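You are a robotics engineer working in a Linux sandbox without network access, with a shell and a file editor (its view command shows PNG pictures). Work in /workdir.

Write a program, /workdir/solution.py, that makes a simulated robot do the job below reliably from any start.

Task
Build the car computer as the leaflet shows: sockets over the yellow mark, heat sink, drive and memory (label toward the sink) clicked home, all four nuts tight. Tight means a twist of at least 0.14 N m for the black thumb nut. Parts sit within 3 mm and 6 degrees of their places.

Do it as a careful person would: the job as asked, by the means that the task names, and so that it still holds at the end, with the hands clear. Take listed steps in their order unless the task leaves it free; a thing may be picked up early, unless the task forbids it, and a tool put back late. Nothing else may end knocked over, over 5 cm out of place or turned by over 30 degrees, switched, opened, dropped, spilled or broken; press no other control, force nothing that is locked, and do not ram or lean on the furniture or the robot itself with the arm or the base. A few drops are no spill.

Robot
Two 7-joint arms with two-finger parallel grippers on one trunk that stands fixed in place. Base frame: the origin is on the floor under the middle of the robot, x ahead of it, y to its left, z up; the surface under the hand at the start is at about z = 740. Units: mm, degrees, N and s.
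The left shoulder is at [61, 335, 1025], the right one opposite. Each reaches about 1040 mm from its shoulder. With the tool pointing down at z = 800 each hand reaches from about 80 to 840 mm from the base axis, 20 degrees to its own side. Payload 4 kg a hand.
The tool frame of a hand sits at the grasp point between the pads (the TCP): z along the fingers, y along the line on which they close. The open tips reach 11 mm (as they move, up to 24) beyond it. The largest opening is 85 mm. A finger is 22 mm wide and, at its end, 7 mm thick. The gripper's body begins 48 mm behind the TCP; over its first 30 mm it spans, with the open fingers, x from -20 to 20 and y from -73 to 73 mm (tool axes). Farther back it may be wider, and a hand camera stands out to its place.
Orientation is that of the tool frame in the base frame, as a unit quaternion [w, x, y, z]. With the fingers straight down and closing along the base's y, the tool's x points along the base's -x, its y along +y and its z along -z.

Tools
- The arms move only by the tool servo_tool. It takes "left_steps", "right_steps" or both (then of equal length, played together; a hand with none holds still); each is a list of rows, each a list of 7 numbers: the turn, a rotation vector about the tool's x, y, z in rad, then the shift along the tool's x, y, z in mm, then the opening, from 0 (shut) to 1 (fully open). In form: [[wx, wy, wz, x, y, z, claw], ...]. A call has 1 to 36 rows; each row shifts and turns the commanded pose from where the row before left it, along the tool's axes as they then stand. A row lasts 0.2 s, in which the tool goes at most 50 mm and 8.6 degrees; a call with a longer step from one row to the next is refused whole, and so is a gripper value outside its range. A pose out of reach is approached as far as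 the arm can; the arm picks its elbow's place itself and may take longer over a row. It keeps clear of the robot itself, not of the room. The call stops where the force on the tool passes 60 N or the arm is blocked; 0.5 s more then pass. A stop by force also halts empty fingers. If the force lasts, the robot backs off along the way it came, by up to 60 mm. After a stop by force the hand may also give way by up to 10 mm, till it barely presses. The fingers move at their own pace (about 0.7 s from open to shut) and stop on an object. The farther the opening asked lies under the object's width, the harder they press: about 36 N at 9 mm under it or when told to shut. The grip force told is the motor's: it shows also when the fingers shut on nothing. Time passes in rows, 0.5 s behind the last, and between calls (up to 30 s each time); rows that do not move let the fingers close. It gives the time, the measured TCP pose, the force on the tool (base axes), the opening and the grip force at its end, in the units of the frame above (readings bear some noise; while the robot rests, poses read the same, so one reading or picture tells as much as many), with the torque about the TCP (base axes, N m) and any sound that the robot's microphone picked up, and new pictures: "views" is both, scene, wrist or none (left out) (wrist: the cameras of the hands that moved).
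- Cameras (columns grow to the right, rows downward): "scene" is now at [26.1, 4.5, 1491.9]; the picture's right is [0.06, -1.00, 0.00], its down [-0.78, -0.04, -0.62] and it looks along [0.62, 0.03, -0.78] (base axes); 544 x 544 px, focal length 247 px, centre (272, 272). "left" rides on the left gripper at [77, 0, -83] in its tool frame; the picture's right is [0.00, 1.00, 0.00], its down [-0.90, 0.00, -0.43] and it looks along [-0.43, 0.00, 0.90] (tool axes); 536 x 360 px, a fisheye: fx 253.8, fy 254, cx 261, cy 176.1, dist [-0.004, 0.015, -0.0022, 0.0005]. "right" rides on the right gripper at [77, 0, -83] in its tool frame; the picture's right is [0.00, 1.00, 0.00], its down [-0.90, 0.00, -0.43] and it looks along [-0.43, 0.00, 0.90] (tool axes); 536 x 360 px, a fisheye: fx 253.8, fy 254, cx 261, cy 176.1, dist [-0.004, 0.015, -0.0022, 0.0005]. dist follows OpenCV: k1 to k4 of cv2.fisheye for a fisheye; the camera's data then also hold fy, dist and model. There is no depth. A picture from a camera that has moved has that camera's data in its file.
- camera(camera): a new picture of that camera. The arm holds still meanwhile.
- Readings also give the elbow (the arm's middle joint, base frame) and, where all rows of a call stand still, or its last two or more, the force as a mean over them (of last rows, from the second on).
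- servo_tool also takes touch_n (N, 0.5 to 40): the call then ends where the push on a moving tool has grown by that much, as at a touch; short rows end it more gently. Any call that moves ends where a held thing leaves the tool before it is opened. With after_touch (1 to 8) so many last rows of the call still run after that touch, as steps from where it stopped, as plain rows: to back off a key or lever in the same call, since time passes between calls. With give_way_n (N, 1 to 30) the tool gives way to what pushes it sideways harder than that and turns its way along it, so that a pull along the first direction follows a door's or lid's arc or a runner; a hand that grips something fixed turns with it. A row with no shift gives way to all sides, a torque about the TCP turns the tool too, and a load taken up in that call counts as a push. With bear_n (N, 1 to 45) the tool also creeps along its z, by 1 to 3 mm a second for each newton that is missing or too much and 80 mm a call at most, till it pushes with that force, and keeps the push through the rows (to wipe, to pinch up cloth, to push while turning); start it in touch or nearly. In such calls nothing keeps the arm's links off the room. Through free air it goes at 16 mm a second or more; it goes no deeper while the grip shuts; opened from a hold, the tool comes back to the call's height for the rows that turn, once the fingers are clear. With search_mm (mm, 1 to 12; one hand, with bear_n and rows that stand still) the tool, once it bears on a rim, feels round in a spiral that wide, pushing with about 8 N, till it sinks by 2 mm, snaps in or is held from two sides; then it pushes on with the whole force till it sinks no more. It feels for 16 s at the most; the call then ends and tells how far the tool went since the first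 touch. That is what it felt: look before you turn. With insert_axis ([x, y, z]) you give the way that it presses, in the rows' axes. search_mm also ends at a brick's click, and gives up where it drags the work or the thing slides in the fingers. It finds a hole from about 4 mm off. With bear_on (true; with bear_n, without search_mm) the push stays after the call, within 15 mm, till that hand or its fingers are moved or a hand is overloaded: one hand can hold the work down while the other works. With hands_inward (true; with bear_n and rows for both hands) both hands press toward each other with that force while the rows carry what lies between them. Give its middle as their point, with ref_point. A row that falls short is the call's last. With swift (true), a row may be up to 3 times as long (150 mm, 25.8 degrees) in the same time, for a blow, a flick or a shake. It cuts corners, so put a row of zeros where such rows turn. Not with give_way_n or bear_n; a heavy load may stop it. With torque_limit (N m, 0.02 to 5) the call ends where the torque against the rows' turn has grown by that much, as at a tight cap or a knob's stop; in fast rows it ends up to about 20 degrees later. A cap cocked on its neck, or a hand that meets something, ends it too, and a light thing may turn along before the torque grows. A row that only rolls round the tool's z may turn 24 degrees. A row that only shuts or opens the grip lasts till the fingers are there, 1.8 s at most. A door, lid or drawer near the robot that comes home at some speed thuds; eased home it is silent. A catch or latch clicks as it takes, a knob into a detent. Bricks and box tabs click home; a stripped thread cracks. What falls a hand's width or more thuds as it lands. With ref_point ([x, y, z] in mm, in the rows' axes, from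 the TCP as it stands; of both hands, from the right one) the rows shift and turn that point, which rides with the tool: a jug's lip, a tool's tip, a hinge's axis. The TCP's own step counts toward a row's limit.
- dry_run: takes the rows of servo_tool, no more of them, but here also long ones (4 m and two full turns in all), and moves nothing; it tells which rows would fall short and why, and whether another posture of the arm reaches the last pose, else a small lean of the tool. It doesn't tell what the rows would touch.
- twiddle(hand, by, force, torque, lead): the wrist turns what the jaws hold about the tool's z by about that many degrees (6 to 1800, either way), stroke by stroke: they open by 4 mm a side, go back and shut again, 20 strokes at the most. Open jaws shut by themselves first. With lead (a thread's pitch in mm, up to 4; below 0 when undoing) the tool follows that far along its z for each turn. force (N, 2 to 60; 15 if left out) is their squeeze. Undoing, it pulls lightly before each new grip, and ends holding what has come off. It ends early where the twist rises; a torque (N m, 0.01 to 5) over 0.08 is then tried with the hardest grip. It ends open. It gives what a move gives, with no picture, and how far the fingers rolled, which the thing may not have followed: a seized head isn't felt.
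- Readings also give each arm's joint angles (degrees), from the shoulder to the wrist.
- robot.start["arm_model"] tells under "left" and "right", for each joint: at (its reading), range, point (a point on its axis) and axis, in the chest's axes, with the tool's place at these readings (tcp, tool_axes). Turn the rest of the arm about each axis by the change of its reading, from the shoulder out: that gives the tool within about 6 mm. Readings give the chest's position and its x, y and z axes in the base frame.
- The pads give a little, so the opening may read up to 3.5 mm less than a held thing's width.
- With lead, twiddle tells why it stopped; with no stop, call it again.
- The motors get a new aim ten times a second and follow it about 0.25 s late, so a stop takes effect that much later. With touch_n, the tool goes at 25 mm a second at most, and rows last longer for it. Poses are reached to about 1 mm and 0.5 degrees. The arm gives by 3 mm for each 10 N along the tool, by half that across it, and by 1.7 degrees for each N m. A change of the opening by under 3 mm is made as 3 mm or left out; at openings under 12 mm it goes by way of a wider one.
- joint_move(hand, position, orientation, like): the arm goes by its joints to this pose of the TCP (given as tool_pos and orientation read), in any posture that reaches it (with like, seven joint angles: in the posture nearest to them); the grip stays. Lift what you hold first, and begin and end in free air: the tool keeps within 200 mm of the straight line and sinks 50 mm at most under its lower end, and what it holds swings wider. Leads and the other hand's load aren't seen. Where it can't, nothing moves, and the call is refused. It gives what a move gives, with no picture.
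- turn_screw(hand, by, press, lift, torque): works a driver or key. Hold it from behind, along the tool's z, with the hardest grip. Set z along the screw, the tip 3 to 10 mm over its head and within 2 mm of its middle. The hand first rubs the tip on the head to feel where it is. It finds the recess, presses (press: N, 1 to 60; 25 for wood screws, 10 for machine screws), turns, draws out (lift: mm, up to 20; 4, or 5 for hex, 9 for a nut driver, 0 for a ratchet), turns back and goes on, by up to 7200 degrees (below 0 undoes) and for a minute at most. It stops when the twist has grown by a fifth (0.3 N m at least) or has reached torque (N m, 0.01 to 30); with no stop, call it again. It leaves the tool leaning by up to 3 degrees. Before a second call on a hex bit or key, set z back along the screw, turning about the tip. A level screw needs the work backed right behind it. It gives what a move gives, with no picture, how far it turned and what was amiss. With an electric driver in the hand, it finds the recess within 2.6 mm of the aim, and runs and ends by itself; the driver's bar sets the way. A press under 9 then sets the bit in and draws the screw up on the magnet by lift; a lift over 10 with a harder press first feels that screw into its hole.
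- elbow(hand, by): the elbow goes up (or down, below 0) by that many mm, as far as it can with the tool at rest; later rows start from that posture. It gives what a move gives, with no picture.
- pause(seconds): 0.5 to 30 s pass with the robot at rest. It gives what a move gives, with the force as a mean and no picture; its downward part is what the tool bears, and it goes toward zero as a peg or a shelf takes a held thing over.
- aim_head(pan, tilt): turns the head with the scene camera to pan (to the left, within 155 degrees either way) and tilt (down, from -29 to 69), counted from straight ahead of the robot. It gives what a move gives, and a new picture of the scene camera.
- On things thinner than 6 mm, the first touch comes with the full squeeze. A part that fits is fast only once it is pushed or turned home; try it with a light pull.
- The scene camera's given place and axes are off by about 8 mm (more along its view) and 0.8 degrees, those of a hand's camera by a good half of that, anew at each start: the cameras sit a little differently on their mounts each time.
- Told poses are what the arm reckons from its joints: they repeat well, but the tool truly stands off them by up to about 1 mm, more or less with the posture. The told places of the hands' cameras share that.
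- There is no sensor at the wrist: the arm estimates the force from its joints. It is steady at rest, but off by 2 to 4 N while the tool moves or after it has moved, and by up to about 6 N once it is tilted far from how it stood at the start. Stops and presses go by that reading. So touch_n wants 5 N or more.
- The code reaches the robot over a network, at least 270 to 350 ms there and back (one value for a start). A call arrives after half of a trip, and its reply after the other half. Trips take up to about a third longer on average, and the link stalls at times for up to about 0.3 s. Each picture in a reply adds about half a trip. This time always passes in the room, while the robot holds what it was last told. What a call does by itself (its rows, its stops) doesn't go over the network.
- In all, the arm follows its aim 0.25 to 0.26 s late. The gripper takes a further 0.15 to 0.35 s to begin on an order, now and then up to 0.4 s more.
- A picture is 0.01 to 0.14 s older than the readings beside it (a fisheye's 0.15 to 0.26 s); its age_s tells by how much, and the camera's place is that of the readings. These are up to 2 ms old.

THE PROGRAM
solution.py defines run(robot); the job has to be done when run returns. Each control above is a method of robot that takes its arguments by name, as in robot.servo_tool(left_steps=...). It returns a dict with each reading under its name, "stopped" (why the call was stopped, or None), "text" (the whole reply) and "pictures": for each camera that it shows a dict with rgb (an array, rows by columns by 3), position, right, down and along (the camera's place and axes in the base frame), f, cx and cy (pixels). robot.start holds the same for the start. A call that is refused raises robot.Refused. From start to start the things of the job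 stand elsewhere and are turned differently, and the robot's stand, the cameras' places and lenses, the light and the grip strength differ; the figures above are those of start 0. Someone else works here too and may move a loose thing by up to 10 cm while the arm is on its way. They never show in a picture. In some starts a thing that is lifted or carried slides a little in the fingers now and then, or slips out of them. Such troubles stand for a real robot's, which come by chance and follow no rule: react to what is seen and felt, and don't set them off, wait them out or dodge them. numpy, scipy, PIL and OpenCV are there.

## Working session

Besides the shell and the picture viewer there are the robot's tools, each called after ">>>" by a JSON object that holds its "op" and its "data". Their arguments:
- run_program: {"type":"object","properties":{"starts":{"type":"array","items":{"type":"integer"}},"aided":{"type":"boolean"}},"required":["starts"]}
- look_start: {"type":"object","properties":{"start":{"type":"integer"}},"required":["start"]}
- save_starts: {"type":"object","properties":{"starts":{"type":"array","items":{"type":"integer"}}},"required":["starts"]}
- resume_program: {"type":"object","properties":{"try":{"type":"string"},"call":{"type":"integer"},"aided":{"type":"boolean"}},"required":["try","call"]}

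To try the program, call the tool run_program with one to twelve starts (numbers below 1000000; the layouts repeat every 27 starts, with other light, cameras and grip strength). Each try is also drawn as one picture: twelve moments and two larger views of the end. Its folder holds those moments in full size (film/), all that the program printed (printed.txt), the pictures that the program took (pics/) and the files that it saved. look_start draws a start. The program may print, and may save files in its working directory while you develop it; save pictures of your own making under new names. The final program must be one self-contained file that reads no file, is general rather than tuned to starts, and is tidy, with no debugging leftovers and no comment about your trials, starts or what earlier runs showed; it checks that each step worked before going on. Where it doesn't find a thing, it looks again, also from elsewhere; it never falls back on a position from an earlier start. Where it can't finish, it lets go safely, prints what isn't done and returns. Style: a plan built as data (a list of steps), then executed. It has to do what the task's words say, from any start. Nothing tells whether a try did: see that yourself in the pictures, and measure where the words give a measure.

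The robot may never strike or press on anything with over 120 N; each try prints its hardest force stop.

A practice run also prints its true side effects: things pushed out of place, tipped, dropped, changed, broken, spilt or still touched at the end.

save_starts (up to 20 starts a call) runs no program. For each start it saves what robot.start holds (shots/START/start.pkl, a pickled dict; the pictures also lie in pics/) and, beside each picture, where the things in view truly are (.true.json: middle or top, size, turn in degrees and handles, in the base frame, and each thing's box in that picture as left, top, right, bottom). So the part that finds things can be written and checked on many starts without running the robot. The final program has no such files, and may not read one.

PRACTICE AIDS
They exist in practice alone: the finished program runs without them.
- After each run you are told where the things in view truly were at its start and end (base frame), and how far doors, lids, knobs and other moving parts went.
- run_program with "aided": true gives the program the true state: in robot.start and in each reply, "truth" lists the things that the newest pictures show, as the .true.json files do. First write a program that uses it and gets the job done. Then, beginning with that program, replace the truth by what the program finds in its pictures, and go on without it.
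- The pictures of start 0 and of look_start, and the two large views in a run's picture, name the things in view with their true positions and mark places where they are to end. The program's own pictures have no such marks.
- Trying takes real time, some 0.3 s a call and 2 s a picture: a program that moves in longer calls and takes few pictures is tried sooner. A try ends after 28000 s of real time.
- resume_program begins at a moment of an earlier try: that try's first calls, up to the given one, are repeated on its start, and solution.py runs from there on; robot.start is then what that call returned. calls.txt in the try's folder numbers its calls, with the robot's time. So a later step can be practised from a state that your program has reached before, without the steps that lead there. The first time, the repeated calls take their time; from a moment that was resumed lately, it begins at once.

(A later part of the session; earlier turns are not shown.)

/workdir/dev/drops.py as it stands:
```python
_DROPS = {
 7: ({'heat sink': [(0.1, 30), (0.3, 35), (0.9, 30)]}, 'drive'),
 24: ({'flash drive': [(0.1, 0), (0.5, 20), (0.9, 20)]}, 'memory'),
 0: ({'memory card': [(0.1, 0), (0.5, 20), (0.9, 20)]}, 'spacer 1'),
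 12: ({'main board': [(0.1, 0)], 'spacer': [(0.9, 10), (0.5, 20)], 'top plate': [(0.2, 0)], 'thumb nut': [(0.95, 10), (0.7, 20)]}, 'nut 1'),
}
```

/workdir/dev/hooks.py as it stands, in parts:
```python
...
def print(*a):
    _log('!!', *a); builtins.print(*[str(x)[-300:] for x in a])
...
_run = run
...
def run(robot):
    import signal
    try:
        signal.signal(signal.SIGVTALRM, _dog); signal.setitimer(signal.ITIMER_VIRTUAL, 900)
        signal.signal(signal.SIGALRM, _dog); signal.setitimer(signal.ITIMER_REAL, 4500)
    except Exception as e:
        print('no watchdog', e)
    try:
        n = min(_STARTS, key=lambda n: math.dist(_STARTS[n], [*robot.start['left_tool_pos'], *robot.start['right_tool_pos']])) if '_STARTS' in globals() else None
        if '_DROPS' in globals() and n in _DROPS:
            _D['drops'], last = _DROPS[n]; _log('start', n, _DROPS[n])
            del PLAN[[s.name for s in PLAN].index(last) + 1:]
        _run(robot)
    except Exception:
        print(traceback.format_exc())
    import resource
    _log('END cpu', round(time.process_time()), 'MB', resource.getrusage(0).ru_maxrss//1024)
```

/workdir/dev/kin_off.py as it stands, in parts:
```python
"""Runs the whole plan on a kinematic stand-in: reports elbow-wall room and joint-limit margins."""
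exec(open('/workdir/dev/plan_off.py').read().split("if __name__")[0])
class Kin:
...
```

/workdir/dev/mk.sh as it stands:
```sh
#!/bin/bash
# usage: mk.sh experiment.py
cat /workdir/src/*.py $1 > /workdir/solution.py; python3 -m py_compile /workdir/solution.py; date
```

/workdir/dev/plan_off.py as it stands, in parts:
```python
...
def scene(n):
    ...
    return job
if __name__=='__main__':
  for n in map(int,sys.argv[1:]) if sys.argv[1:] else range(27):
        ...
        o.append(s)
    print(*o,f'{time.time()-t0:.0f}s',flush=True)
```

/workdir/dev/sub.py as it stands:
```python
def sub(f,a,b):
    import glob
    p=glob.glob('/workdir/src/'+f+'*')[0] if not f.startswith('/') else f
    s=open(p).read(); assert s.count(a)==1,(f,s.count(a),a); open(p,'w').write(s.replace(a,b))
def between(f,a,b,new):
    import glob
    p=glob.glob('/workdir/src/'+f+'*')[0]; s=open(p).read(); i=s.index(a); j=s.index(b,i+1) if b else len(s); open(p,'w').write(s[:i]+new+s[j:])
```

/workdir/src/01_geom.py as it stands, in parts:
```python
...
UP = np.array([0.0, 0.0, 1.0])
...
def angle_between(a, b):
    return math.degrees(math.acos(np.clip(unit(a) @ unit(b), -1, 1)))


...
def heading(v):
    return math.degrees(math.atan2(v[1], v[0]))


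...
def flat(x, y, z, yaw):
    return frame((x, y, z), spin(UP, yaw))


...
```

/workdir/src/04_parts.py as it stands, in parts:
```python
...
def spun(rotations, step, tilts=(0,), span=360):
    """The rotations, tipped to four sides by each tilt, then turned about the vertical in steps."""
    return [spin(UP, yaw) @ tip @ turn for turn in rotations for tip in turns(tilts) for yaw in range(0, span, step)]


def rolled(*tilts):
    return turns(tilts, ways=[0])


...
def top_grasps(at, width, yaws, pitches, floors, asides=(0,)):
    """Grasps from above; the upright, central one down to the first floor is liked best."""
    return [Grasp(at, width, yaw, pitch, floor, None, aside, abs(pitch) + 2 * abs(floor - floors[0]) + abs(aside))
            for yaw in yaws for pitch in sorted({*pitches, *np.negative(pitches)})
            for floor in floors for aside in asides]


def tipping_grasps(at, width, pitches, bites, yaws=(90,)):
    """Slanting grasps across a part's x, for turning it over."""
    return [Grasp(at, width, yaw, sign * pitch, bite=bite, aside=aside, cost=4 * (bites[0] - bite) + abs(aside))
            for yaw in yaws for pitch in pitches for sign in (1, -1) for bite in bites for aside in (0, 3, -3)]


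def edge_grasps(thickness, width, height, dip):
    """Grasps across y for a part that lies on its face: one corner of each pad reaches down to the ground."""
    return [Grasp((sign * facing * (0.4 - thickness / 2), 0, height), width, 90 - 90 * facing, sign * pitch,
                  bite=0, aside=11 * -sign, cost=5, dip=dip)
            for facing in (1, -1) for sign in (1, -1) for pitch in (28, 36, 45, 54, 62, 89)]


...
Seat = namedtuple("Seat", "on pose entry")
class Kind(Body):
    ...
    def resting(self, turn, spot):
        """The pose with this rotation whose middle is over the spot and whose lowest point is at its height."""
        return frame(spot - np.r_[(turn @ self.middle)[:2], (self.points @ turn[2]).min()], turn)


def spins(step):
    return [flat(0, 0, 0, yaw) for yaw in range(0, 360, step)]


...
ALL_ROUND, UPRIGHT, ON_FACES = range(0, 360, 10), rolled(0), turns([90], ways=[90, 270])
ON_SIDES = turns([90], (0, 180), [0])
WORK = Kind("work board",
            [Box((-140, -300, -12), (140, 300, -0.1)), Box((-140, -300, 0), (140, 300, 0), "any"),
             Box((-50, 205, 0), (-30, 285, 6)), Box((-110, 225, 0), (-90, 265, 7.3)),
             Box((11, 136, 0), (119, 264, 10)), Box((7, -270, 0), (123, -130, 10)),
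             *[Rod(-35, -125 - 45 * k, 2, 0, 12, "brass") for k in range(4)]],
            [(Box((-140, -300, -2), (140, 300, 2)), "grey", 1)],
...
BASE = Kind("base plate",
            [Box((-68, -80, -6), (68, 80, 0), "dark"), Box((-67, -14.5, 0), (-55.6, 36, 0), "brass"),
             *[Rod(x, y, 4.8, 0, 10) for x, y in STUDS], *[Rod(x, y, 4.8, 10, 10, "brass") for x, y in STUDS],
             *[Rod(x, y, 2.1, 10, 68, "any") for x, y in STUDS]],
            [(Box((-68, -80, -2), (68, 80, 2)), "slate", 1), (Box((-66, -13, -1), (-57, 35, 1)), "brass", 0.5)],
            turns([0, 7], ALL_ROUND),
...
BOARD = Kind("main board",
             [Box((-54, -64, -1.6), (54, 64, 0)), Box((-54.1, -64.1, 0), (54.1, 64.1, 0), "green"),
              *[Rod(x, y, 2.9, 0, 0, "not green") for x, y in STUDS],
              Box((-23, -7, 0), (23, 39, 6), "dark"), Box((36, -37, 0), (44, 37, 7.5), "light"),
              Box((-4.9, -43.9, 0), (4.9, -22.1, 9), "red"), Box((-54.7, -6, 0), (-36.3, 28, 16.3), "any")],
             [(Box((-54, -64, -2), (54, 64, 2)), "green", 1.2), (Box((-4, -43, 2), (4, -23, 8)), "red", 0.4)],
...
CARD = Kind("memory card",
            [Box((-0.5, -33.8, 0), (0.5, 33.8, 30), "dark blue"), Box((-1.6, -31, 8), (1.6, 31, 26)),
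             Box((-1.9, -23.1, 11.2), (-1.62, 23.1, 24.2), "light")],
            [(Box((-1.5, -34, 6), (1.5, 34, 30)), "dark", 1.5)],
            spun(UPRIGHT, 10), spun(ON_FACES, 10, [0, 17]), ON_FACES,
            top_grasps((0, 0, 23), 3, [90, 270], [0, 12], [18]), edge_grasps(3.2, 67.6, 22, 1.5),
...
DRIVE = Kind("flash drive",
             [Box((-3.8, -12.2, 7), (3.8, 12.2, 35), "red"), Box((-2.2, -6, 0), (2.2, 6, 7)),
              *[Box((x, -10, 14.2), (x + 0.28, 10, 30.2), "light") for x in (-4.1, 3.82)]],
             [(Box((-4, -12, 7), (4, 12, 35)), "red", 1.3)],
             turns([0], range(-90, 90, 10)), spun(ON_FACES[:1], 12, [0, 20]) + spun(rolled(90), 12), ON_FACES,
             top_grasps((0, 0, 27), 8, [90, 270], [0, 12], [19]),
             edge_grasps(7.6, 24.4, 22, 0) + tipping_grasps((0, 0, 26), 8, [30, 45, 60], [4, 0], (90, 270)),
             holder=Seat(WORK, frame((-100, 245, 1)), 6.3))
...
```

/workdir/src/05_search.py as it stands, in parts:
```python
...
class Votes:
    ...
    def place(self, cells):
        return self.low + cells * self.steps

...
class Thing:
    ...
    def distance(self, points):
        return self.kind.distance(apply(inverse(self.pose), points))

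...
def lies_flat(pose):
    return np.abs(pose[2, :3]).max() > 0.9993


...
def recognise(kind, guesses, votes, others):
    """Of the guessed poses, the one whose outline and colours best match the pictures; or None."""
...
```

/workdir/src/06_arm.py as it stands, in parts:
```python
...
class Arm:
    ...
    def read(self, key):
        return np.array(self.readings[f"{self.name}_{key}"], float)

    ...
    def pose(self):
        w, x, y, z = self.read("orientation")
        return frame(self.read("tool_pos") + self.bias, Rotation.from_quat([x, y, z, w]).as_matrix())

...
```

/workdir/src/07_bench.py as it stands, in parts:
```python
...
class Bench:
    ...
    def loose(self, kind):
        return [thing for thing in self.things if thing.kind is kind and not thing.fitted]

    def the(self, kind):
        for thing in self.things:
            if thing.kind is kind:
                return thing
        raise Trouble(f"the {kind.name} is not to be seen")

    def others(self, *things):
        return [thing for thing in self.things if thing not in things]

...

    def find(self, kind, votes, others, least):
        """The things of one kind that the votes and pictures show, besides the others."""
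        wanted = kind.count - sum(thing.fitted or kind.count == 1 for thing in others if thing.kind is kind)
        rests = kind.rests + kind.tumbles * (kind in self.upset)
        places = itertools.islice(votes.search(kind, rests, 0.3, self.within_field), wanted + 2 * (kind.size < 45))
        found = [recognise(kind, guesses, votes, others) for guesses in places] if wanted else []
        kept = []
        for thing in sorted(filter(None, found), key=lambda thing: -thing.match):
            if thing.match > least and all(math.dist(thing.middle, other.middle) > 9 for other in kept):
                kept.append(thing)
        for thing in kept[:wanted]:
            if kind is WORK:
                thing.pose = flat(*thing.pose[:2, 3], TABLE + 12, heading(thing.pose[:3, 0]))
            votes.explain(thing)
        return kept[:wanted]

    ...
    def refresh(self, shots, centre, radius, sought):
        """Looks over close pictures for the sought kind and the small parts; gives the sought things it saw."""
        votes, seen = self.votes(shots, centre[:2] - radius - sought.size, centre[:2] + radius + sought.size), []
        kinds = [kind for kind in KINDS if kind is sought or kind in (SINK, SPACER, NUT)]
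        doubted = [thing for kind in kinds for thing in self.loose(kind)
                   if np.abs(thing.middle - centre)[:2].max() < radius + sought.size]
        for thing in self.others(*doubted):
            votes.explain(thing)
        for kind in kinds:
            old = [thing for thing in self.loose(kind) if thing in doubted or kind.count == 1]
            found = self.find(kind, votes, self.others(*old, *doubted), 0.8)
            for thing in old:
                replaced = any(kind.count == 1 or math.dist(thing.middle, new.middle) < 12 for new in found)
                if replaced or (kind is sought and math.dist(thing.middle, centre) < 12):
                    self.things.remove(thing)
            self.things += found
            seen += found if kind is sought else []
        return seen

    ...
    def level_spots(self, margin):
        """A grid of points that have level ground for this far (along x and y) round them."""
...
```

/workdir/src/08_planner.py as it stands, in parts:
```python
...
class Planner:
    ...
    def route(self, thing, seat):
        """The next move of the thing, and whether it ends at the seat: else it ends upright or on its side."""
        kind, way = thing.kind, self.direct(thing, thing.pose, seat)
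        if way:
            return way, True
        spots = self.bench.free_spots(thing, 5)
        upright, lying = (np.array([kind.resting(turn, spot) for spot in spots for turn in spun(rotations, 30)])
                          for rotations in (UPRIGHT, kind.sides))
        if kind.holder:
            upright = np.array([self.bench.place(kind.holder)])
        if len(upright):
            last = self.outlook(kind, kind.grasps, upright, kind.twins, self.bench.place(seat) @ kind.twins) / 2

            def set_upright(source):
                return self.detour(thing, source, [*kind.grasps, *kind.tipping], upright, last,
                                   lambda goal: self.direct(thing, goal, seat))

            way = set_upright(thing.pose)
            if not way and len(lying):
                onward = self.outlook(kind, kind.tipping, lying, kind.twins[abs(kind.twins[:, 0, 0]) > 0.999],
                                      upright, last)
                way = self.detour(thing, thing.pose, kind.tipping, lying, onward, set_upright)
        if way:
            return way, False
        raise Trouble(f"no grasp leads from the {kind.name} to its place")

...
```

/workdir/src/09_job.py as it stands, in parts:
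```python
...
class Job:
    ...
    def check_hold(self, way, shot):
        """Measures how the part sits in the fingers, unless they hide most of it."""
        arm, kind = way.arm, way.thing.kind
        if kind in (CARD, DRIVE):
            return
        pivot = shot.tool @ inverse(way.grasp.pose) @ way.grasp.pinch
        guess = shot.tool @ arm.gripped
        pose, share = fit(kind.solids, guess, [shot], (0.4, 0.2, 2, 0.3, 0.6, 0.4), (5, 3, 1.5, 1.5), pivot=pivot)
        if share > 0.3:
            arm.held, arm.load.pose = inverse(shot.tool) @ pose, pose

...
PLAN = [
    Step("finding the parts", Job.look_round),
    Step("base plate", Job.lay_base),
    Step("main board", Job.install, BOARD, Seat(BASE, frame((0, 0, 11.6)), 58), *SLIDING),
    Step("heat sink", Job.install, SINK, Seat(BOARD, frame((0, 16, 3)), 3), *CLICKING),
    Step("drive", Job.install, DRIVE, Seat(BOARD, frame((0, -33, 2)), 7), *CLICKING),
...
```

View /workdir/runs/017_start15/film.png

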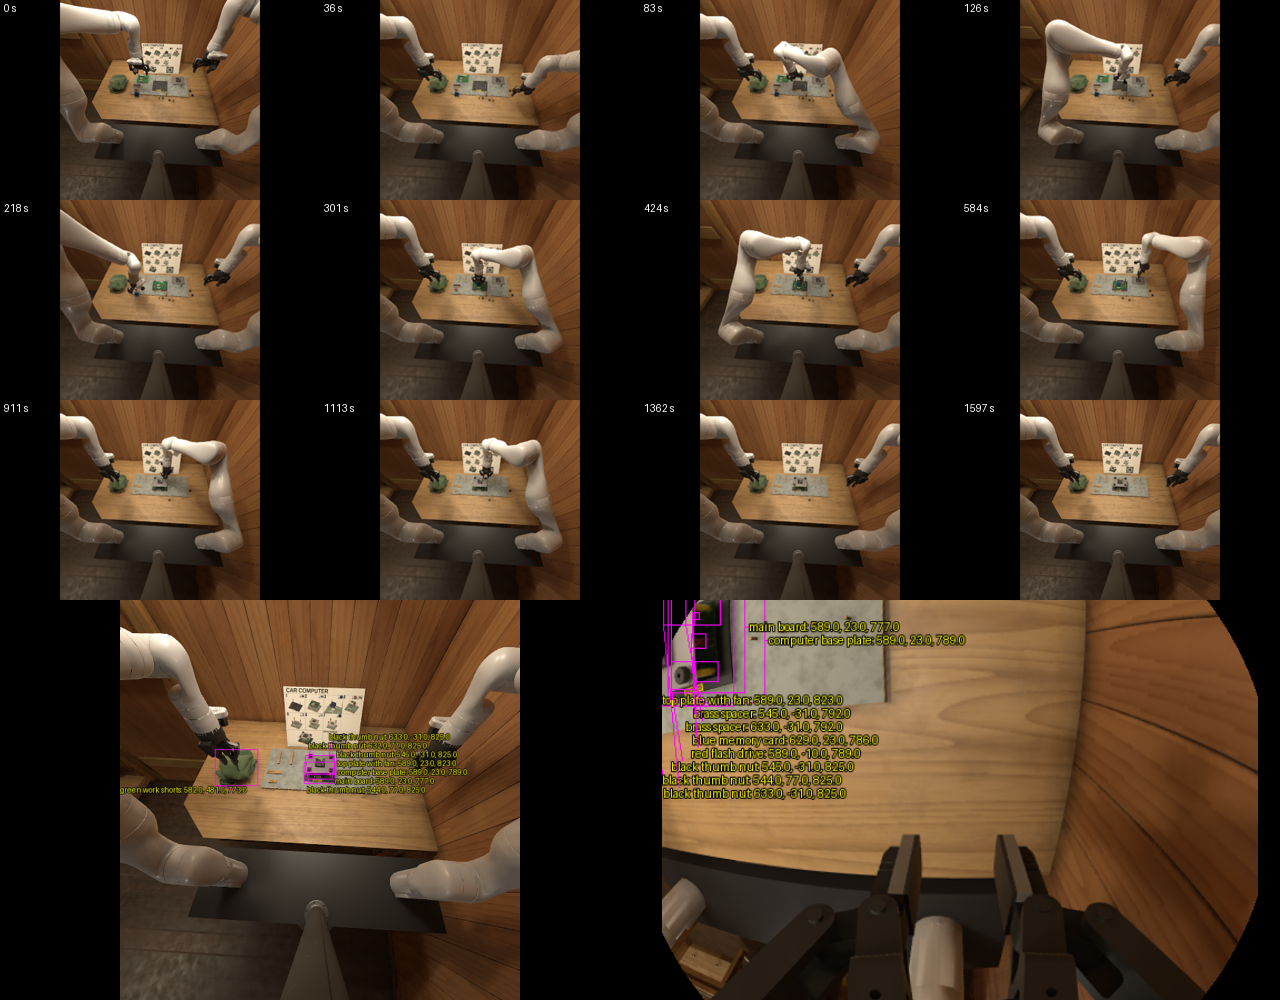

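```bash
cd /workdir; grep -E '^\[(29[0-9]|3[0-9][0-9])\|' runs/017_start7/log.txt | cut -c1-200 | head -70
```

```text
[293|565]  refresh #82,83 cpu 3.6 heat sink(612.6,-102.0,760.0 y9.6 t28.5) m1.18 vs[-0,-1,-2 y99.0 T29] | loose {'he': 1, 'sp': 4, 'th': 4}
[302|587]  refresh #82,83,84,85,86 cpu 5.2 heat sink(611.5,-100.9,758.5 y10.3 t22.4) m0.91 vs[-0,-1,-2 y99.0 T29] | loose {'he': 1, 'sp': 4, 'th': 4}
[302|587]  route final=True cpu 0.0
[302|587]  PICK left heat sink cost 10 (611.5,-100.9,758.5 y10.3 t22.4) -> (587.4,38.5,771.7 y89.8 t0.0) lean 22,0 grasp [ 0.   0.  30.6]
[304|602]   l servo 17 [613.8 -78.  813.7] j[-39.  60.  71.] l22 e1244 F [ 1.6  0.  -0.3] w52.1 
[305|602]  measure #87 heat sink True share 0.75 moved [-1.   1.   0.2] 1.6deg -> (610.5,-99.8,758.7 y8.7 t22.3)  vs[-1,0,-2 y99.0 T29]
[306|603]   l servo 1 [613.  -80.1 806.6] j[-39.  60.  72.] l22 e1239 F [2.1 1.5 0. ] w52.1 
[307|606]   l servo 7 touch_n=11 [612.  -88.3 786.9] j[-39.  58.  72.] l22 e1226 F [ 0.3 -0.4 -0.2] w52.1 
[308|608]   l servo 1 [612.2 -88.7 787.8] j[-39.  58.  72.] l22 e1227 F [2.4 0.7 1.2] w40.9 
[309|609]   l servo 4 [612.2 -88.5 800.7] j[-38.  59.  72.] l22 e1234 F [ 2.1  0.6 -2.4] w40.9 
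[310|614]   l servo 19 [588.6  38.4 878.5] j[-33.  74.  -9.] l0 e1279 F [ 1.8  0.5 -2.2] w40.9 
[311|614]  hold #88 share 0.67 change [-0.  -0.7  1.2] [-0.3 -0.2  0.4] total [-0.   0.1  0.6] [-0.3 -0.2  0.4]  vs[-1,1,-2 y179.0 T7]
[311|614]  measure #88 main board True share 0.77 moved [-0.4 -0.  -0.3] 0.3deg -> (586.9,22.5,768.4 y-0.2 t0.0)  vs[-0,0,-1 y-90.0 T0]
[312|617]   l servo 7 [586.8  38.7 810.2] j[-36.  66.  -5.] l0 e1252 F [ 1.1 -0.6 -1. ] w40.9 
[313|617]  hold #89 share 0.28 change [0. 0. 0.] [-0. -0. -0.] total [-0.   0.1  0.6] [-0.3 -0.2  0.4]  vs[-1,0,-3 y179.0 T7]
[313|617]  measure #89 main board True share 0.76 moved [ 0.2 -0.1  0.1] 0.2deg -> (587.1,22.4,768.5 y-0.0 t0.0)  vs[-0,0,-1 y-90.0 T0]
[314|618]   l servo 1 [587.4  38.5 807.2] j[-37.  66.  -5.] l0 e1251 F [ 0.7 -1.5 -1.1] w40.9 
[314|618]  home [587.3  38.5 801.5]
[315|620]   l servo 6 touch_n=9 [587.8  38.2 802.1] j[-37.  65.  -5.] l0 e1248 F [-0.4  0.1  2.3] w40.3 
[316|622]   l servo 5 bear_n=20 [587.8  38.3 800.7] j[-37.  65.  -5.] l1 e1247 F [-5.5  3.2 20.1] w40.0 
[317|624]   l servo 5 bear_n=28 [587.8  38.2 800.5] j[-37.  65.  -5.] l1 e1247 F [-8.4  4.5 27.9] w40.0 
[318|626]   l servo 5 bear_n=36 [588.5  37.8 798.9] j[-37.  65.  -6.] l0 e1246 F [-10.1   7.6  36.3] w40.0 
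[319|628]   l servo 5 bear_n=45 [588.6  37.8 798.7] j[-37.  65.  -6.] l0 e1246 F [-12.6   7.7  44.5] w40.0 
[320|631]   l servo 1 [588.7  37.9 799.5] j[-36.  65.  -6.] l0 e1247 F [ 0.2 -0.4 -0.7] w48.7 
[321|633]   l servo 7 [588.6  38.  827.8] j[-34.  68.  -7.] l0 e1261 F [ 1.2  0.5 -2.1] w48.7 
[322|636]   l servo 9 [587.1  37.9 850.3] j[-28.  68.  18.] l0 e1281 F [ 0.5  1.8 -1.3] w0.0 
[323|637]   l servo 2 [587.1  38.4 833.4] j[-28.  66.  19.] l0 e1274 F [ 3.3  1.1 -1.8] w0.0 
[324|639]   l servo 7 touch_n=9 [587.8  38.5 822.5] j[-30.  65.  20.] l0 e1268 F [-0.6  0.6  5.1] w0.0 
[325|641]   l servo 5 bear_n=25 [588.   38.4 822.2] j[-30.  65.  19.] l0 e1268 F [-7.5  4.1 25.4] w0.0 
[326|643]   l servo 5 bear_n=35 [587.5  38.6 821.2] j[-30.  65.  19.] l0 e1267 F [-11.5   6.   34.2] w0.0  heard: snap
[327|646]   l servo 10 [587.   38.5 840.3] j[-28.  66.  18.] l0 e1277 F [ 0.9  1.2 -1.2] w0.0 
[327|646] === heat sink done cpu 50
[327|646] === begin drive
[333|654]  refresh #90,91 cpu 1.0 flash drive(508.8,267.6,753.0 y0.4 t0.4) m1.14 vs[1,1,-0 y-90.0 T0] | loose {'he': 0, 'sp': 4, 'th': 4}
[333|654]  route final=True cpu 0.0
[333|654]  PICK left flash drive cost 4 (508.8,267.6,753.0 y0.4 t0.4) -> (587.1,-10.6,770.5 y-0.0 t0.0) lean 0,0 grasp [ 0.   0.  43.4]
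[334|660]   l servo 19 [508.3 268.7 825. ] j[-17.  43.  97.] l0 e1365 F [ 2.2  1.  -2.3] w20.1 
[335|660]  measure #92 flash drive True share 0.65 moved [-0.2 -0.1 -0. ] 0.6deg -> (508.5,267.5,753.0 y1.0 t0.4)  vs[0,1,-0 y-90.0 T0]
[336|662]   l servo 1 [508.4 268.2 815.7] j[-17.  42.  97.] l0 e1361 F [ 1.2 -1.1  0. ] w20.1 
[337|664]   l servo 5 touch_n=11 [508.4 268.1 796.4] j[-18.  39.  98.] l0 e1351 F [ 0.2  0.2 -0.9] w20.1 
[338|665]   l servo 1 [508.6 267.6 797.1] j[-18.  39.  97.] l0 e1351 F [ 1.8 -1.  -0.8] w8.1 
[339|667]   l servo 4 [508.9 267.9 811.5] j[-17.  41.  97.] l0 e1358 F [ 1.5 -0.2 -2.5] w8.1 
[340|671]   l servo 15 [586.4 -11.5 891.9] j[-15.  75.  65.] l0 e1286 F [ 1.   2.4 -1.5] w8.1 
[341|671]  hold #93 share 0.65 change [0. 0. 0.] [0. 0. 0.] total [ 0.   0.1 -0.6] [0. 0. 0.]  vs[1,1,-1 y-90.0 T1]
[341|671]  measure #93 main board True share 0.70 moved [2.7 0.3 0.1] 0.3deg -> (589.8,22.6,768.7 y-0.3 t0.0)  vs[1,2,-1 y-90.0 T0]
[342|674]   l servo 7 [589.3 -10.6 827.3] j[-16.  67.  67.] l0 e1263 F [0.6 0.5 0.4] w8.1 
[343|674]  hold #94 share 0.70 change [0. 0. 0.] [0. 0. 0.] total [ 0.   0.1 -0.6] [0. 0. 0.]  vs[0,1,-1 y-90.0 T0]
[343|674]  measure #94 main board True share 0.68 moved [-0.2 -0.4  0. ] 0.3deg -> (589.7,22.2,768.7 y-0.6 t0.0)  vs[0,1,-1 y-90.0 T0]
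[344|675]   l servo 1 [589.  -10.4 824.7] j[-16.  66.  67.] l0 e1261 F [1.4 0.2 0. ] w8.1 
[344|675]  home [589.3 -10.9 814.7]
[345|677]   l servo 7 touch_n=9 [589.1 -10.6 816.7] j[-16.  65.  68.] l0 e1258 F [-0.4  2.1  4.7] w8.1 
[346|679]   l servo 5 bear_n=20 [589.3 -11.  816.5] j[-16.  66.  67.] l0 e1257 F [-5.7  6.2 20.6] w8.1 
[347|681]   l servo 5 bear_n=28 [589.5 -11.1 816.4] j[-16.  66.  67.] l0 e1257 F [-8.2  7.7 27.7] w8.1 
[348|683]   l servo 5 bear_n=36 [589.5 -11.  815.6] j[-16.  65.  67.] l0 e1258 F [-12.4   8.6  35.1] w8.1  heard: snap
[349|685]   l servo 1 [589.4 -11.  815.5] j[-16.  65.  67.] l0 e1258 F [-1.   1.2  1.2] w16.7 
[350|687]   l servo 6 [589.5 -10.3 838.4] j[-15.  68.  67.] l0 e1268 F [ 1.   1.4 -2.4] w16.7 
[350|687] === drive done cpu 1
[351|691] !! The computer is built.
[351|691] END cpu 88 MB 272
```

```bash
cd /workdir; grep -E '===.*(done|FAIL)|!!|PICK|height_in|twidd|search_mm|heard|END' runs/017_start15/log.txt | cut -c1-190; ls -la --time-style=full-iso runs/017_start15/log.txt runs/017_start15/shot000.pkl
```

```text
[82|127] === finding the parts done cpu 34
[82|127] === base plate done cpu 0
[88|163]  PICK left main board cost 7 (672.8,223.4,762.2 y-0.1 t0.8) -> (587.7,23.6,768.6 y-0.0 t0.0) lean 1,0 grasp [ 0. 16. 23.]
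[110|201]  height_in #31,32 main board 0.3 share 0.71  vs[1,1,-1 y-90.0 T0]
[110|201] === main board done cpu 3
[125|230]  PICK left heat sink cost 14 (465.7,252.7,750.0 y85.4 t31.8) -> (347.2,71.6,740.0 y60.0 t0.0) lean 4,30 grasp [-0.  -7.8 30.5]
[144|270]  PICK right heat sink cost 1 (346.7,69.7,738.6 y150.3 t0.4) -> (587.9,39.5,771.6 y89.9 t0.0) lean 0,0 grasp [ 0.   0.  30.6]
[159|299]   r servo 5 bear_n=28 [587.1  38.  801.4] j[ 13.  65. -41.] l0 e1240 F [-6.4 -5.7 27. ] w40.2  heard: snap
[161|303] === heat sink done cpu 10
[168|314]  PICK left flash drive cost 4 (507.6,268.6,752.6 y-0.4 t0.2) -> (587.1,-11.4,770.3 y0.5 t0.0) lean 0,0 grasp [ 0.   0.  43.4]
[183|342]   l servo 5 bear_n=36 [588.8  -9.1 814.4] j[16. 65. 48.] l0 e1255 F [-11.4   6.5  35.6] w8.2  heard: snap
[185|346] === drive done cpu 1
[191|355]  PICK left memory card cost 15 (567.4,268.6,751.9 y0.5 t0.7) -> (628.7,24.0,769.5 y-0.2 t0.0) lean 1,0 grasp [ 0.   0.  42.3]
[205|381]   l servo 5 bear_n=20 [628.6  23.5 812.2] j[17. 68. 53.] l0 e1238 F [-5.6  2.8 17.8] w3.1  heard: snap
[207|385] === memory done cpu 2
[213|393]  PICK left spacer cost 2 (431.9,23.6,739.7 y48.6 t0.1) -> (632.2,78.4,768.7 y15.1 t0.0) lean 0,0 grasp [ 0.   0.  51.4]
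[235|428]  height_in #60,61 spacer 0.3 share 0.79  vs[0,1,-1 y178.0 T0]
[235|428] === spacer 1 done cpu 2
[242|441]  PICK right spacer cost 2 (474.7,-49.5,750.7 y119.2 t0.4) -> (632.2,-30.7,768.6 y164.9 t0.0) lean 0,0 grasp [ 0.   0.  51.4]
[263|478]  height_in #67,68 spacer 1.8 share 0.92  vs[-1,0,-2 y-30.0 T0]
[263|478] === spacer 2 done cpu 3
[270|492]  PICK left spacer cost 0 (409.1,-118.7,739.7 y45.0 t0.0) -> (542.9,75.6,767.6 y60.4 t0.0) lean 0,0 grasp [ 0.   0.  51.4]
[291|527]  height_in #74,75 spacer 1.2 share 0.90  vs[0,3,-1 y-28.0 T0]
[291|527] === spacer 3 done cpu 2
[298|538]  PICK right spacer cost 0 (589.6,-208.8,751.1 y99.4 t0.7) -> (544.0,-30.5,768.4 y119.9 t0.0) lean 1,0 grasp [ 0.   0.  51.4]
[319|574]  height_in #81,82 spacer 0.9 share 0.94  vs[-0,-1,-2 y-96.0 T0]
[319|574] === spacer 4 done cpu 3
[325|584]  PICK right top plate cost 2 (671.6,-177.8,763.8 y-179.2 t0.3) -> (587.4,22.2,815.5 y-179.5 t0.0) lean 0,0 grasp [ 0.   0.  23.2]
[346|619]  height_in #88,89 top plate 1.4 share 0.76  vs[-1,0,-4 y-90.0 T0]
[346|619] === top plate done cpu 5
[353|632]  PICK left thumb nut cost 1 (437.9,-13.6,739.5 y61.1 t0.1) -> (631.1,76.6,814.8 y70.5 t0.0) lean 0,0 grasp [ 0.   0.  28.2]
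[368|665]   l servo 5 bear_n=10 search_mm=3 [632.2  78.5 850.3] j[ 2. 66. -5.] l1 e1282 F [-1.2  0.5  1.6] w21.8 stopped in row 5 (left hand): it sank and bears again, or is held from two si
[374|734]   l twidd 0 by=900 lead=0.7 torque=0.25 [632.3  78.4 848.5] j[ 35.  73. 157.] l1 e1247 F [-1.4 -0.6  0.1] w32.8  fingers rolled: 900.0
[377|807]   l twidd 0 by=900 lead=0.7 torque=0.25 [632.7  78.2 844.6] j[ 35.  74. 158.] l1 e1244 F [-1.5  0.5  1.9] w32.8  fingers rolled: 900.0
[379|864]   l twidd 0 by=900 lead=0.7 torque=0.25 [632.8  78.3 844.5] j[ 4. 65. 16.] l1 e1280 F [-0.9  0.4  0. ] w33.5 the twist at the wrist rose to the torque asked for fingers rolled: 373
[381|878]   l twidd 0 by=900 lead=0.7 torque=0.25 [632.5  78.3 844.7] j[ 7. 67. 26.] l0 e1276 F [1.1 0.5 0.7] w33.1 the twist at the wrist rose to the torque asked for fingers rolled: 2.0
[382|880] === nut 1 done cpu 2
[389|891]  PICK right thumb nut cost 4 (491.8,-319.1,739.1 y96.4 t0.2) -> (631.1,-31.2,816.1 y120.2 t0.0) lean 0,0 grasp [ 0.   0.  28.2]
[405|978]   r twidd 0 by=900 lead=0.7 torque=0.25 [632.4 -32.2 848.1] j[ -23.   74. -154.] l1 e1250 F [ 1.5  0.6 -0.5] w32.4  fingers rolled: 890.0
[407|1050]   r twidd 0 by=900 lead=0.7 torque=0.25 [632.2 -32.  845.6] j[ -25.   75. -154.] l1 e1244 F [ 0.5 -0.3 -0.2] w32.4  fingers rolled: 900.0
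[409|1100]   r twidd 0 by=900 lead=0.7 torque=0.25 [631.7 -32.  845.7] j[ -1.  69. -32.] l1 e1263 F [-0.4 -1.1  0.3] w32.4 the twist at the wrist rose to the torque asked for fingers rolled:
[411|1113]   r twidd 0 by=900 lead=0.7 torque=0.25 [632.  -32.2 844.6] j[ -1.  70. -33.] l0 e1260 F [1.6 0.  0.2] w32.4 the twist at the wrist rose to the torque asked for fingers rolled: 2.
[412|1115] === nut 2 done cpu 2
[418|1123]  PICK right thumb nut cost 3 (544.8,-301.9,739.4 y163.0 t0.1) -> (542.3,75.3,816.3 y130.7 t0.0) lean 0,0 grasp [ 0.   0.  28.2]
[432|1154]   r servo 5 bear_n=10 search_mm=3 [543.4  76.1 849.8] j[ 9. 70. -5.] l1 e1269 F [2.3 0.3 1.1] w21.4 stopped in row 5 (right hand): it sank and bears again, or is held from two sid
[436|1220]   r twidd 0 by=900 lead=0.7 torque=0.25 [543.5  75.4 849.9] j[ -27.   72. -165.] l1 e1261 F [ 0.4  0.3 -0.3] w32.4  fingers rolled: 900.0
[438|1293]   r twidd 0 by=900 lead=0.7 torque=0.25 [543.5  75.5 845.6] j[ -27.   72. -165.] l1 e1257 F [ 1.5 -1.1 -0.3] w32.4  fingers rolled: 900.0
[440|1344]   r twidd 0 by=900 lead=0.7 torque=0.25 [543.2  75.5 845.5] j[11. 68. 11.] l1 e1272 F [ 1.4  0.3 -0.3] w32.4 the twist at the wrist rose to the torque asked for fingers rolled: 39
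[442|1357]   r twidd 0 by=900 lead=0.7 torque=0.25 [543.3  75.6 844.6] j[10. 69. 10.] l0 e1268 F [ 0.9 -0.5  0.8] w32.4 the twist at the wrist rose to the torque asked for fingers rolled: 1.
[443|1358] === nut 3 done cpu 1
[450|1371]  PICK left thumb nut cost 0 (419.9,-79.5,739.7 y38.4 t0.1) -> (546.0,-33.1,816.7 y50.8 t0.0) lean 0,0 grasp [ 0.   0.  28.2]
[466|1458]   l twidd 0 by=900 lead=0.7 torque=0.25 [544.9 -29.3 848. ] j[ 40.  73. 160.] l1 e1251 F [-1.   0.1  0.5] w32.4  fingers rolled: 900.0
[468|1529]   l twidd 0 by=900 lead=0.7 torque=0.25 [545.3 -29.9 844.7] j[ 39.  72. 161.] l0 e1251 F [-1.   0.4 -1.4] w32.4  fingers rolled: 900.0
[470|1579]   l twidd 0 by=900 lead=0.7 torque=0.25 [545.1 -29.8 845. ] j[10. 64. 27.] l0 e1291 F [-1.2  1.5 -0.6] w32.4 the twist at the wrist rose to the torque asked for fingers rolled: 37
[472|1592]   l twidd 0 by=900 lead=0.7 torque=0.25 [544.7 -29.2 845.1] j[10. 64. 29.] l0 e1291 F [0.4 1.  0.9] w32.4 the twist at the wrist rose to the torque asked for fingers rolled: 1.0
[473|1594] === nut 4 done cpu 1
[474|1597] !! The computer is built.
[474|1597] END cpu 72 MB 239
-rw-r--r-- 1 agent agent  41015 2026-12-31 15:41:58.424184980 +0000 runs/017_start15/log.txt
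-rw-r--r-- 1 agent agent 238986 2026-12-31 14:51:29.152924142 +0000 runs/017_start15/shot000.pkl
```

```bash
cd /workdir; python3 - <<'EOF'
exec(open('dev/sub.py').read())
sub('07','''    def find(self, kind, votes, others, least):
        """The things of one kind that the votes and pictures show, besides the others."""
''','''    def find(self, kind, votes, others, least, earlier=()):
        """The things of one kind that the votes and pictures show, besides the others; earlier poses are hints."""
''')
sub('07','''        found = [recognise(kind, guesses, votes, others) for guesses in places] if wanted else []
''','''        hints = [[thing.pose] for thing in earlier if thing.match and not lies_flat(thing.pose)]
        found = [recognise(kind, guesses, votes, others) for guesses in (*places, *hints)] if wanted else []
''')
sub('07','self.others(*old, *doubted), 0.8)','self.others(*old, *doubted), 0.8, old)')
EOF
cat > dev/fall_off.py <<'EOF'
exec(open('/workdir/dev/plan_off.py').read().split("if __name__")[0])
name=sys.argv[1]; rng=np.random.default_rng(int(sys.argv[2]) if len(sys.argv)>2 else 0)
K=globals()[name]; st=[s for s in PLAN if s.kind is K][0]; fails=0
for i in range(14):
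    job=scene([7,0,12,24,16][i%5]); B=job.bench; P=job.planner; B.the(BASE).fitted=True
    for s in PLAN[2:PLAN.index(st)]:
        t=B.loose(s.kind)[0]; t.pose=B.place(s.seat); t.fitted=True
    th=B.loose(K)[0]; spots=B.level_spots(K.size+15); spots=spots[(spots[:,0]>400)&(spots[:,0]<680)&(abs(spots[:,1])<300)]
    for _ in range(100):
        sp=spots[rng.integers(len(spots))]
        if min(o.distance(sp[None]+5*UP)[0] for o in B.others(th,B.the(WORK)))>K.size+5: break
    tum=[t for t in K.tumbles if lies_flat(t)]; R=tum[rng.integers(len(tum))][:3,:3]
    th.pose=K.resting(R,sp); o=f"{sp.round()} up{th.pose[2,:3].round()} z-head {heading(th.pose[:3,2]):.0f}: "; t0=time.time()
    try:
        for k in range(5):
            way,fin=P.route(th,st.seat); th.pose=way.goal
            ln=[angle_between(-UP,(p@way.grasp.pose)[:3,2]) for p in (way.start,way.goal)]
            o+=f"{way.arm.name[0].upper()}{way.cost:.0f} w{way.grasp.width}({ln[0]:.0f},{ln[1]:.0f}) "
            if fin: break
    except Trouble: o+='FAIL'; fails+=1
    print(o,f'{time.time()-t0:.0f}s',flush=True)
print(name,'fails',fails)
EOF
(python3 dev/fall_off.py CARD > /tmp/a.txt & python3 dev/fall_off.py DRIVE > /tmp/b.txt; wait); cat /tmp/a.txt /tmp/b.txt
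```

```text
[548. 172. 752.] up[-1.  0.  0.] z-head 20: FAIL 0s
[418. -78. 740.] up[-1.  0.  0.] z-head 10: FAIL 0s
[ 438. -208.  740.] up[ 1. -0.  0.] z-head 40: R94 w67.6(1,1) L88 w67.6(62,28) L22 w3(0,0)  0s
[628. 202. 752.] up[ 1. -0.  0.] z-head -90: FAIL 0s
[665. 142. 752.] up[-1.  0.  0.] z-head -170: FAIL 0s
[408.  52. 740.] up[ 1. -0.  0.] z-head 10: R85 w67.6(1,1) L86 w67.6(54,36) L15 w3(0,0)  0s
[648. 282. 752.] up[-1.  0.  0.] z-head 120: FAIL 0s
[418.  62. 740.] up[ 1. -0.  0.] z-head 80: R90 w67.6(1,1) L87 w67.6(62,28) L22 w3(0,0)  0s
[408. -58. 740.] up[ 1. -0.  0.] z-head -160: L77 w67.6(54,36) L15 w3(0,0)  0s
[565. 222. 752.] up[-1.  0.  0.] z-head -70: FAIL 0s
[ 408. -198.  740.] up[ 1. -0.  0.] z-head -60: FAIL 0s
[ 618. -188.  752.] up[-1.  0.  0.] z-head 180: FAIL 0s
[558. 252. 752.] up[-1.  0.  0.] z-head -30: FAIL 0s
[678. 262. 752.] up[ 1. -0.  0.] z-head 30: FAIL 0s
CARD fails 10
[598. 272. 752.] up[0. 1. 0.] z-head -90: L86 w8(45,45) L4 w8(0,0)  0s
[458. 142. 740.] up[-1.  0.  0.] z-head -144: FAIL 0s
[408. 222. 740.] up[-1.  0.  0.] z-head 48: FAIL 0s
[408. -78. 740.] up[-1.  0.  0.] z-head 120: FAIL 0s
[635. 202. 752.] up[0. 1. 0.] z-head 6: FAIL 0s
[598. 212. 752.] up[0. 1. 0.] z-head -66: FAIL 0s
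[ 588. -188.  752.] up[0. 1. 0.] z-head -138: FAIL 0s
[458. 242. 740.] up[0. 1. 0.] z-head 126: L93 w8(30,60) L4 w8(0,0)  0s
[608. 132. 752.] up[-1.  0.  0.] z-head -0: FAIL 0s
[645. 192. 752.] up[0. 1. 0.] z-head -54: FAIL 0s
[408. 122. 740.] up[0. 1. 0.] z-head 90: L66 w8(45,45) L4 w8(0,0)  0s
[438. 142. 740.] up[-1.  0.  0.] z-head 60: FAIL 0s
[648. 262. 752.] up[-1.  0.  0.] z-head 12: FAIL 0s
[418. 122. 740.] up[-1.  0.  0.] z-head -156: FAIL 0s
DRIVE fails 11
```

```bash
cd /workdir; python3 - <<'EOF'
exec(open('dev/sub.py').read())
sub('08','''            upright = np.array([self.bench.place(kind.holder)])
''','''            upright = self.bench.place(kind.holder) @ spins(180)
''')
sub('04','''spun(rolled(90), 12), ON_FACES,
             top_grasps((0, 0, 27), 8, [90, 270], [0, 12], [19]),
             edge_grasps(7.6, 24.4, 22, 0) + tipping_grasps((0, 0, 26), 8, [30, 45, 60], [4, 0], (90, 270)),''','''spun(rolled(90), 12),
             ON_FACES + ON_SIDES, top_grasps((0, 0, 27), 8, [90, 270], [0, 12], [19]),
             edge_grasps(7.6, 24.4, 22, 0) + tipping_grasps((0, 0, 26), 8, [30, 45, 60, 90], [4, 0], (90, 270)),''')
EOF
(python3 dev/fall_off.py CARD > /tmp/a.txt & python3 dev/fall_off.py DRIVE > /tmp/b.txt; wait); cat /tmp/a.txt /tmp/b.txt
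```

```text
[548. 172. 752.] up[-1.  0.  0.] z-head 20: L89 w67.6(1,1) L86 w67.6(54,36) L15 w3(0,0)  0s
[418. -78. 740.] up[-1.  0.  0.] z-head 10: L93 w67.6(1,1) L86 w67.6(62,28) L22 w3(0,0)  0s
[ 438. -208.  740.] up[ 1. -0.  0.] z-head 40: R94 w67.6(1,1) L88 w67.6(62,28) L22 w3(0,0)  0s
[628. 202. 752.] up[ 1. -0.  0.] z-head -90: FAIL 0s
[665. 142. 752.] up[-1.  0.  0.] z-head -170: FAIL 0s
[408.  52. 740.] up[ 1. -0.  0.] z-head 10: R85 w67.6(1,1) L86 w67.6(54,36) L15 w3(0,0)  0s
[648. 282. 752.] up[-1.  0.  0.] z-head 120: FAIL 0s
[418.  62. 740.] up[ 1. -0.  0.] z-head 80: R90 w67.6(1,1) L87 w67.6(62,28) L22 w3(0,0)  0s
[408. -58. 740.] up[ 1. -0.  0.] z-head -160: L77 w67.6(54,36) L15 w3(0,0)  0s
[565. 222. 752.] up[-1.  0.  0.] z-head -70: L72 w67.6(1,1) L66 w67.6(62,28) L15 w3(0,0)  0s
[ 408. -198.  740.] up[ 1. -0.  0.] z-head -60: FAIL 0s
[ 618. -188.  752.] up[-1.  0.  0.] z-head 180: FAIL 0s
[558. 252. 752.] up[-1.  0.  0.] z-head -30: L102 w67.6(1,1) L90 w67.6(62,28) L22 w3(0,0)  0s
[678. 262. 752.] up[ 1. -0.  0.] z-head 30: FAIL 0s
CARD fails 6
[598. 272. 752.] up[0. 1. 0.] z-head -90: L66 w8(30,60) L5 w8(0,0)  0s
[458. 142. 740.] up[-1.  0.  0.] z-head -144: R87 w24.4(1,1) L70 w24.4(62,28) L5 w8(0,0)  0s
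[408. 222. 740.] up[-1.  0.  0.] z-head 48: L97 w24.4(1,1) L78 w24.4(54,36) L5 w8(0,0)  0s
[408. -78. 740.] up[-1.  0.  0.] z-head 120: L84 w24.4(1,1) L65 w24.4(54,36) L5 w8(0,0)  0s
[635. 202. 752.] up[0. 1. 0.] z-head 6: L59 w8(0,0) L53 w8(30,60) L5 w8(0,0)  0s
[598. 212. 752.] up[0. 1. 0.] z-head -66: R72 w8(45,45) L5 w8(0,0)  0s
[ 588. -188.  752.] up[0. 1. 0.] z-head -138: R56 w8(30,60) L5 w8(0,0)  0s
[458. 242. 740.] up[0. 1. 0.] z-head 126: L92 w8(30,60) L5 w8(0,0)  0s
[608. 132. 752.] up[-1.  0.  0.] z-head -0: L87 w24.4(1,1) L68 w24.4(54,36) L5 w8(0,0)  1s
[645. 192. 752.] up[0. 1. 0.] z-head -54: L60 w8(0,0) L53 w8(30,60) L5 w8(0,0)  0s
[408. 122. 740.] up[0. 1. 0.] z-head 90: L66 w8(45,45) L5 w8(0,0)  0s
[438. 142. 740.] up[-1.  0.  0.] z-head 60: R84 w24.4(1,1) L77 w24.4(54,36) L5 w8(0,0)  0s
[648. 262. 752.] up[-1.  0.  0.] z-head 12: FAIL 0s
[418. 122. 740.] up[-1.  0.  0.] z-head -156: L91 w24.4(1,1) L68 w24.4(54,36) L5 w8(0,0)  1s
DRIVE fails 1
```

```bash
cd /workdir; python3 - <<'EOF'
exec(open('dev/sub.py').read())
sub('09','''        if kind in (CARD, DRIVE):
            return
''','''        if way.grasp.width < 10:
            return
''')
sub('/workdir/dev/hooks.py','''        _run(robot)
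''','''            if n in globals().get('_FLIP', ()):
                PLAN[4] = PLAN[4]._replace(seat=Seat(BOARD, flat(0, -33, 2, 180), 7))
        _run(robot)
''')
sub('/workdir/dev/hooks.py',"signal.setitimer(signal.ITIMER_REAL, 4500)","signal.setitimer(signal.ITIMER_REAL, 7000)")
open('dev/drops.py','w').write('''_DROPS = {
 24: ({'flash drive': [(0.1, 0), (None, 0), (0.9, 20)]}, 'memory'),
 0: ({'memory card': [(0.1, 0)]}, 'memory'),
 16: ({'memory card': [(0.6, 15)]}, 'memory'),
 12: ({'main board': [(0.1, 0)], 'spacer': [(0.9, 10), (0.5, 20)], 'top plate': [(0.2, 0)], 'thumb nut': [(0.95, 10), (0.7, 20)]}, 'nut 1'),
}
_FLIP = [16]
''')
EOF
dev/mk.sh "dev/hooks.py dev/starts.py dev/drops.py"; python3 dev/kin_off.py 20
```

```text
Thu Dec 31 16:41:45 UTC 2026
20 room 25 (nut 4) lim 3 j6 27 elbow 1175 rows 1952 swings 8 [] missed [] []
```

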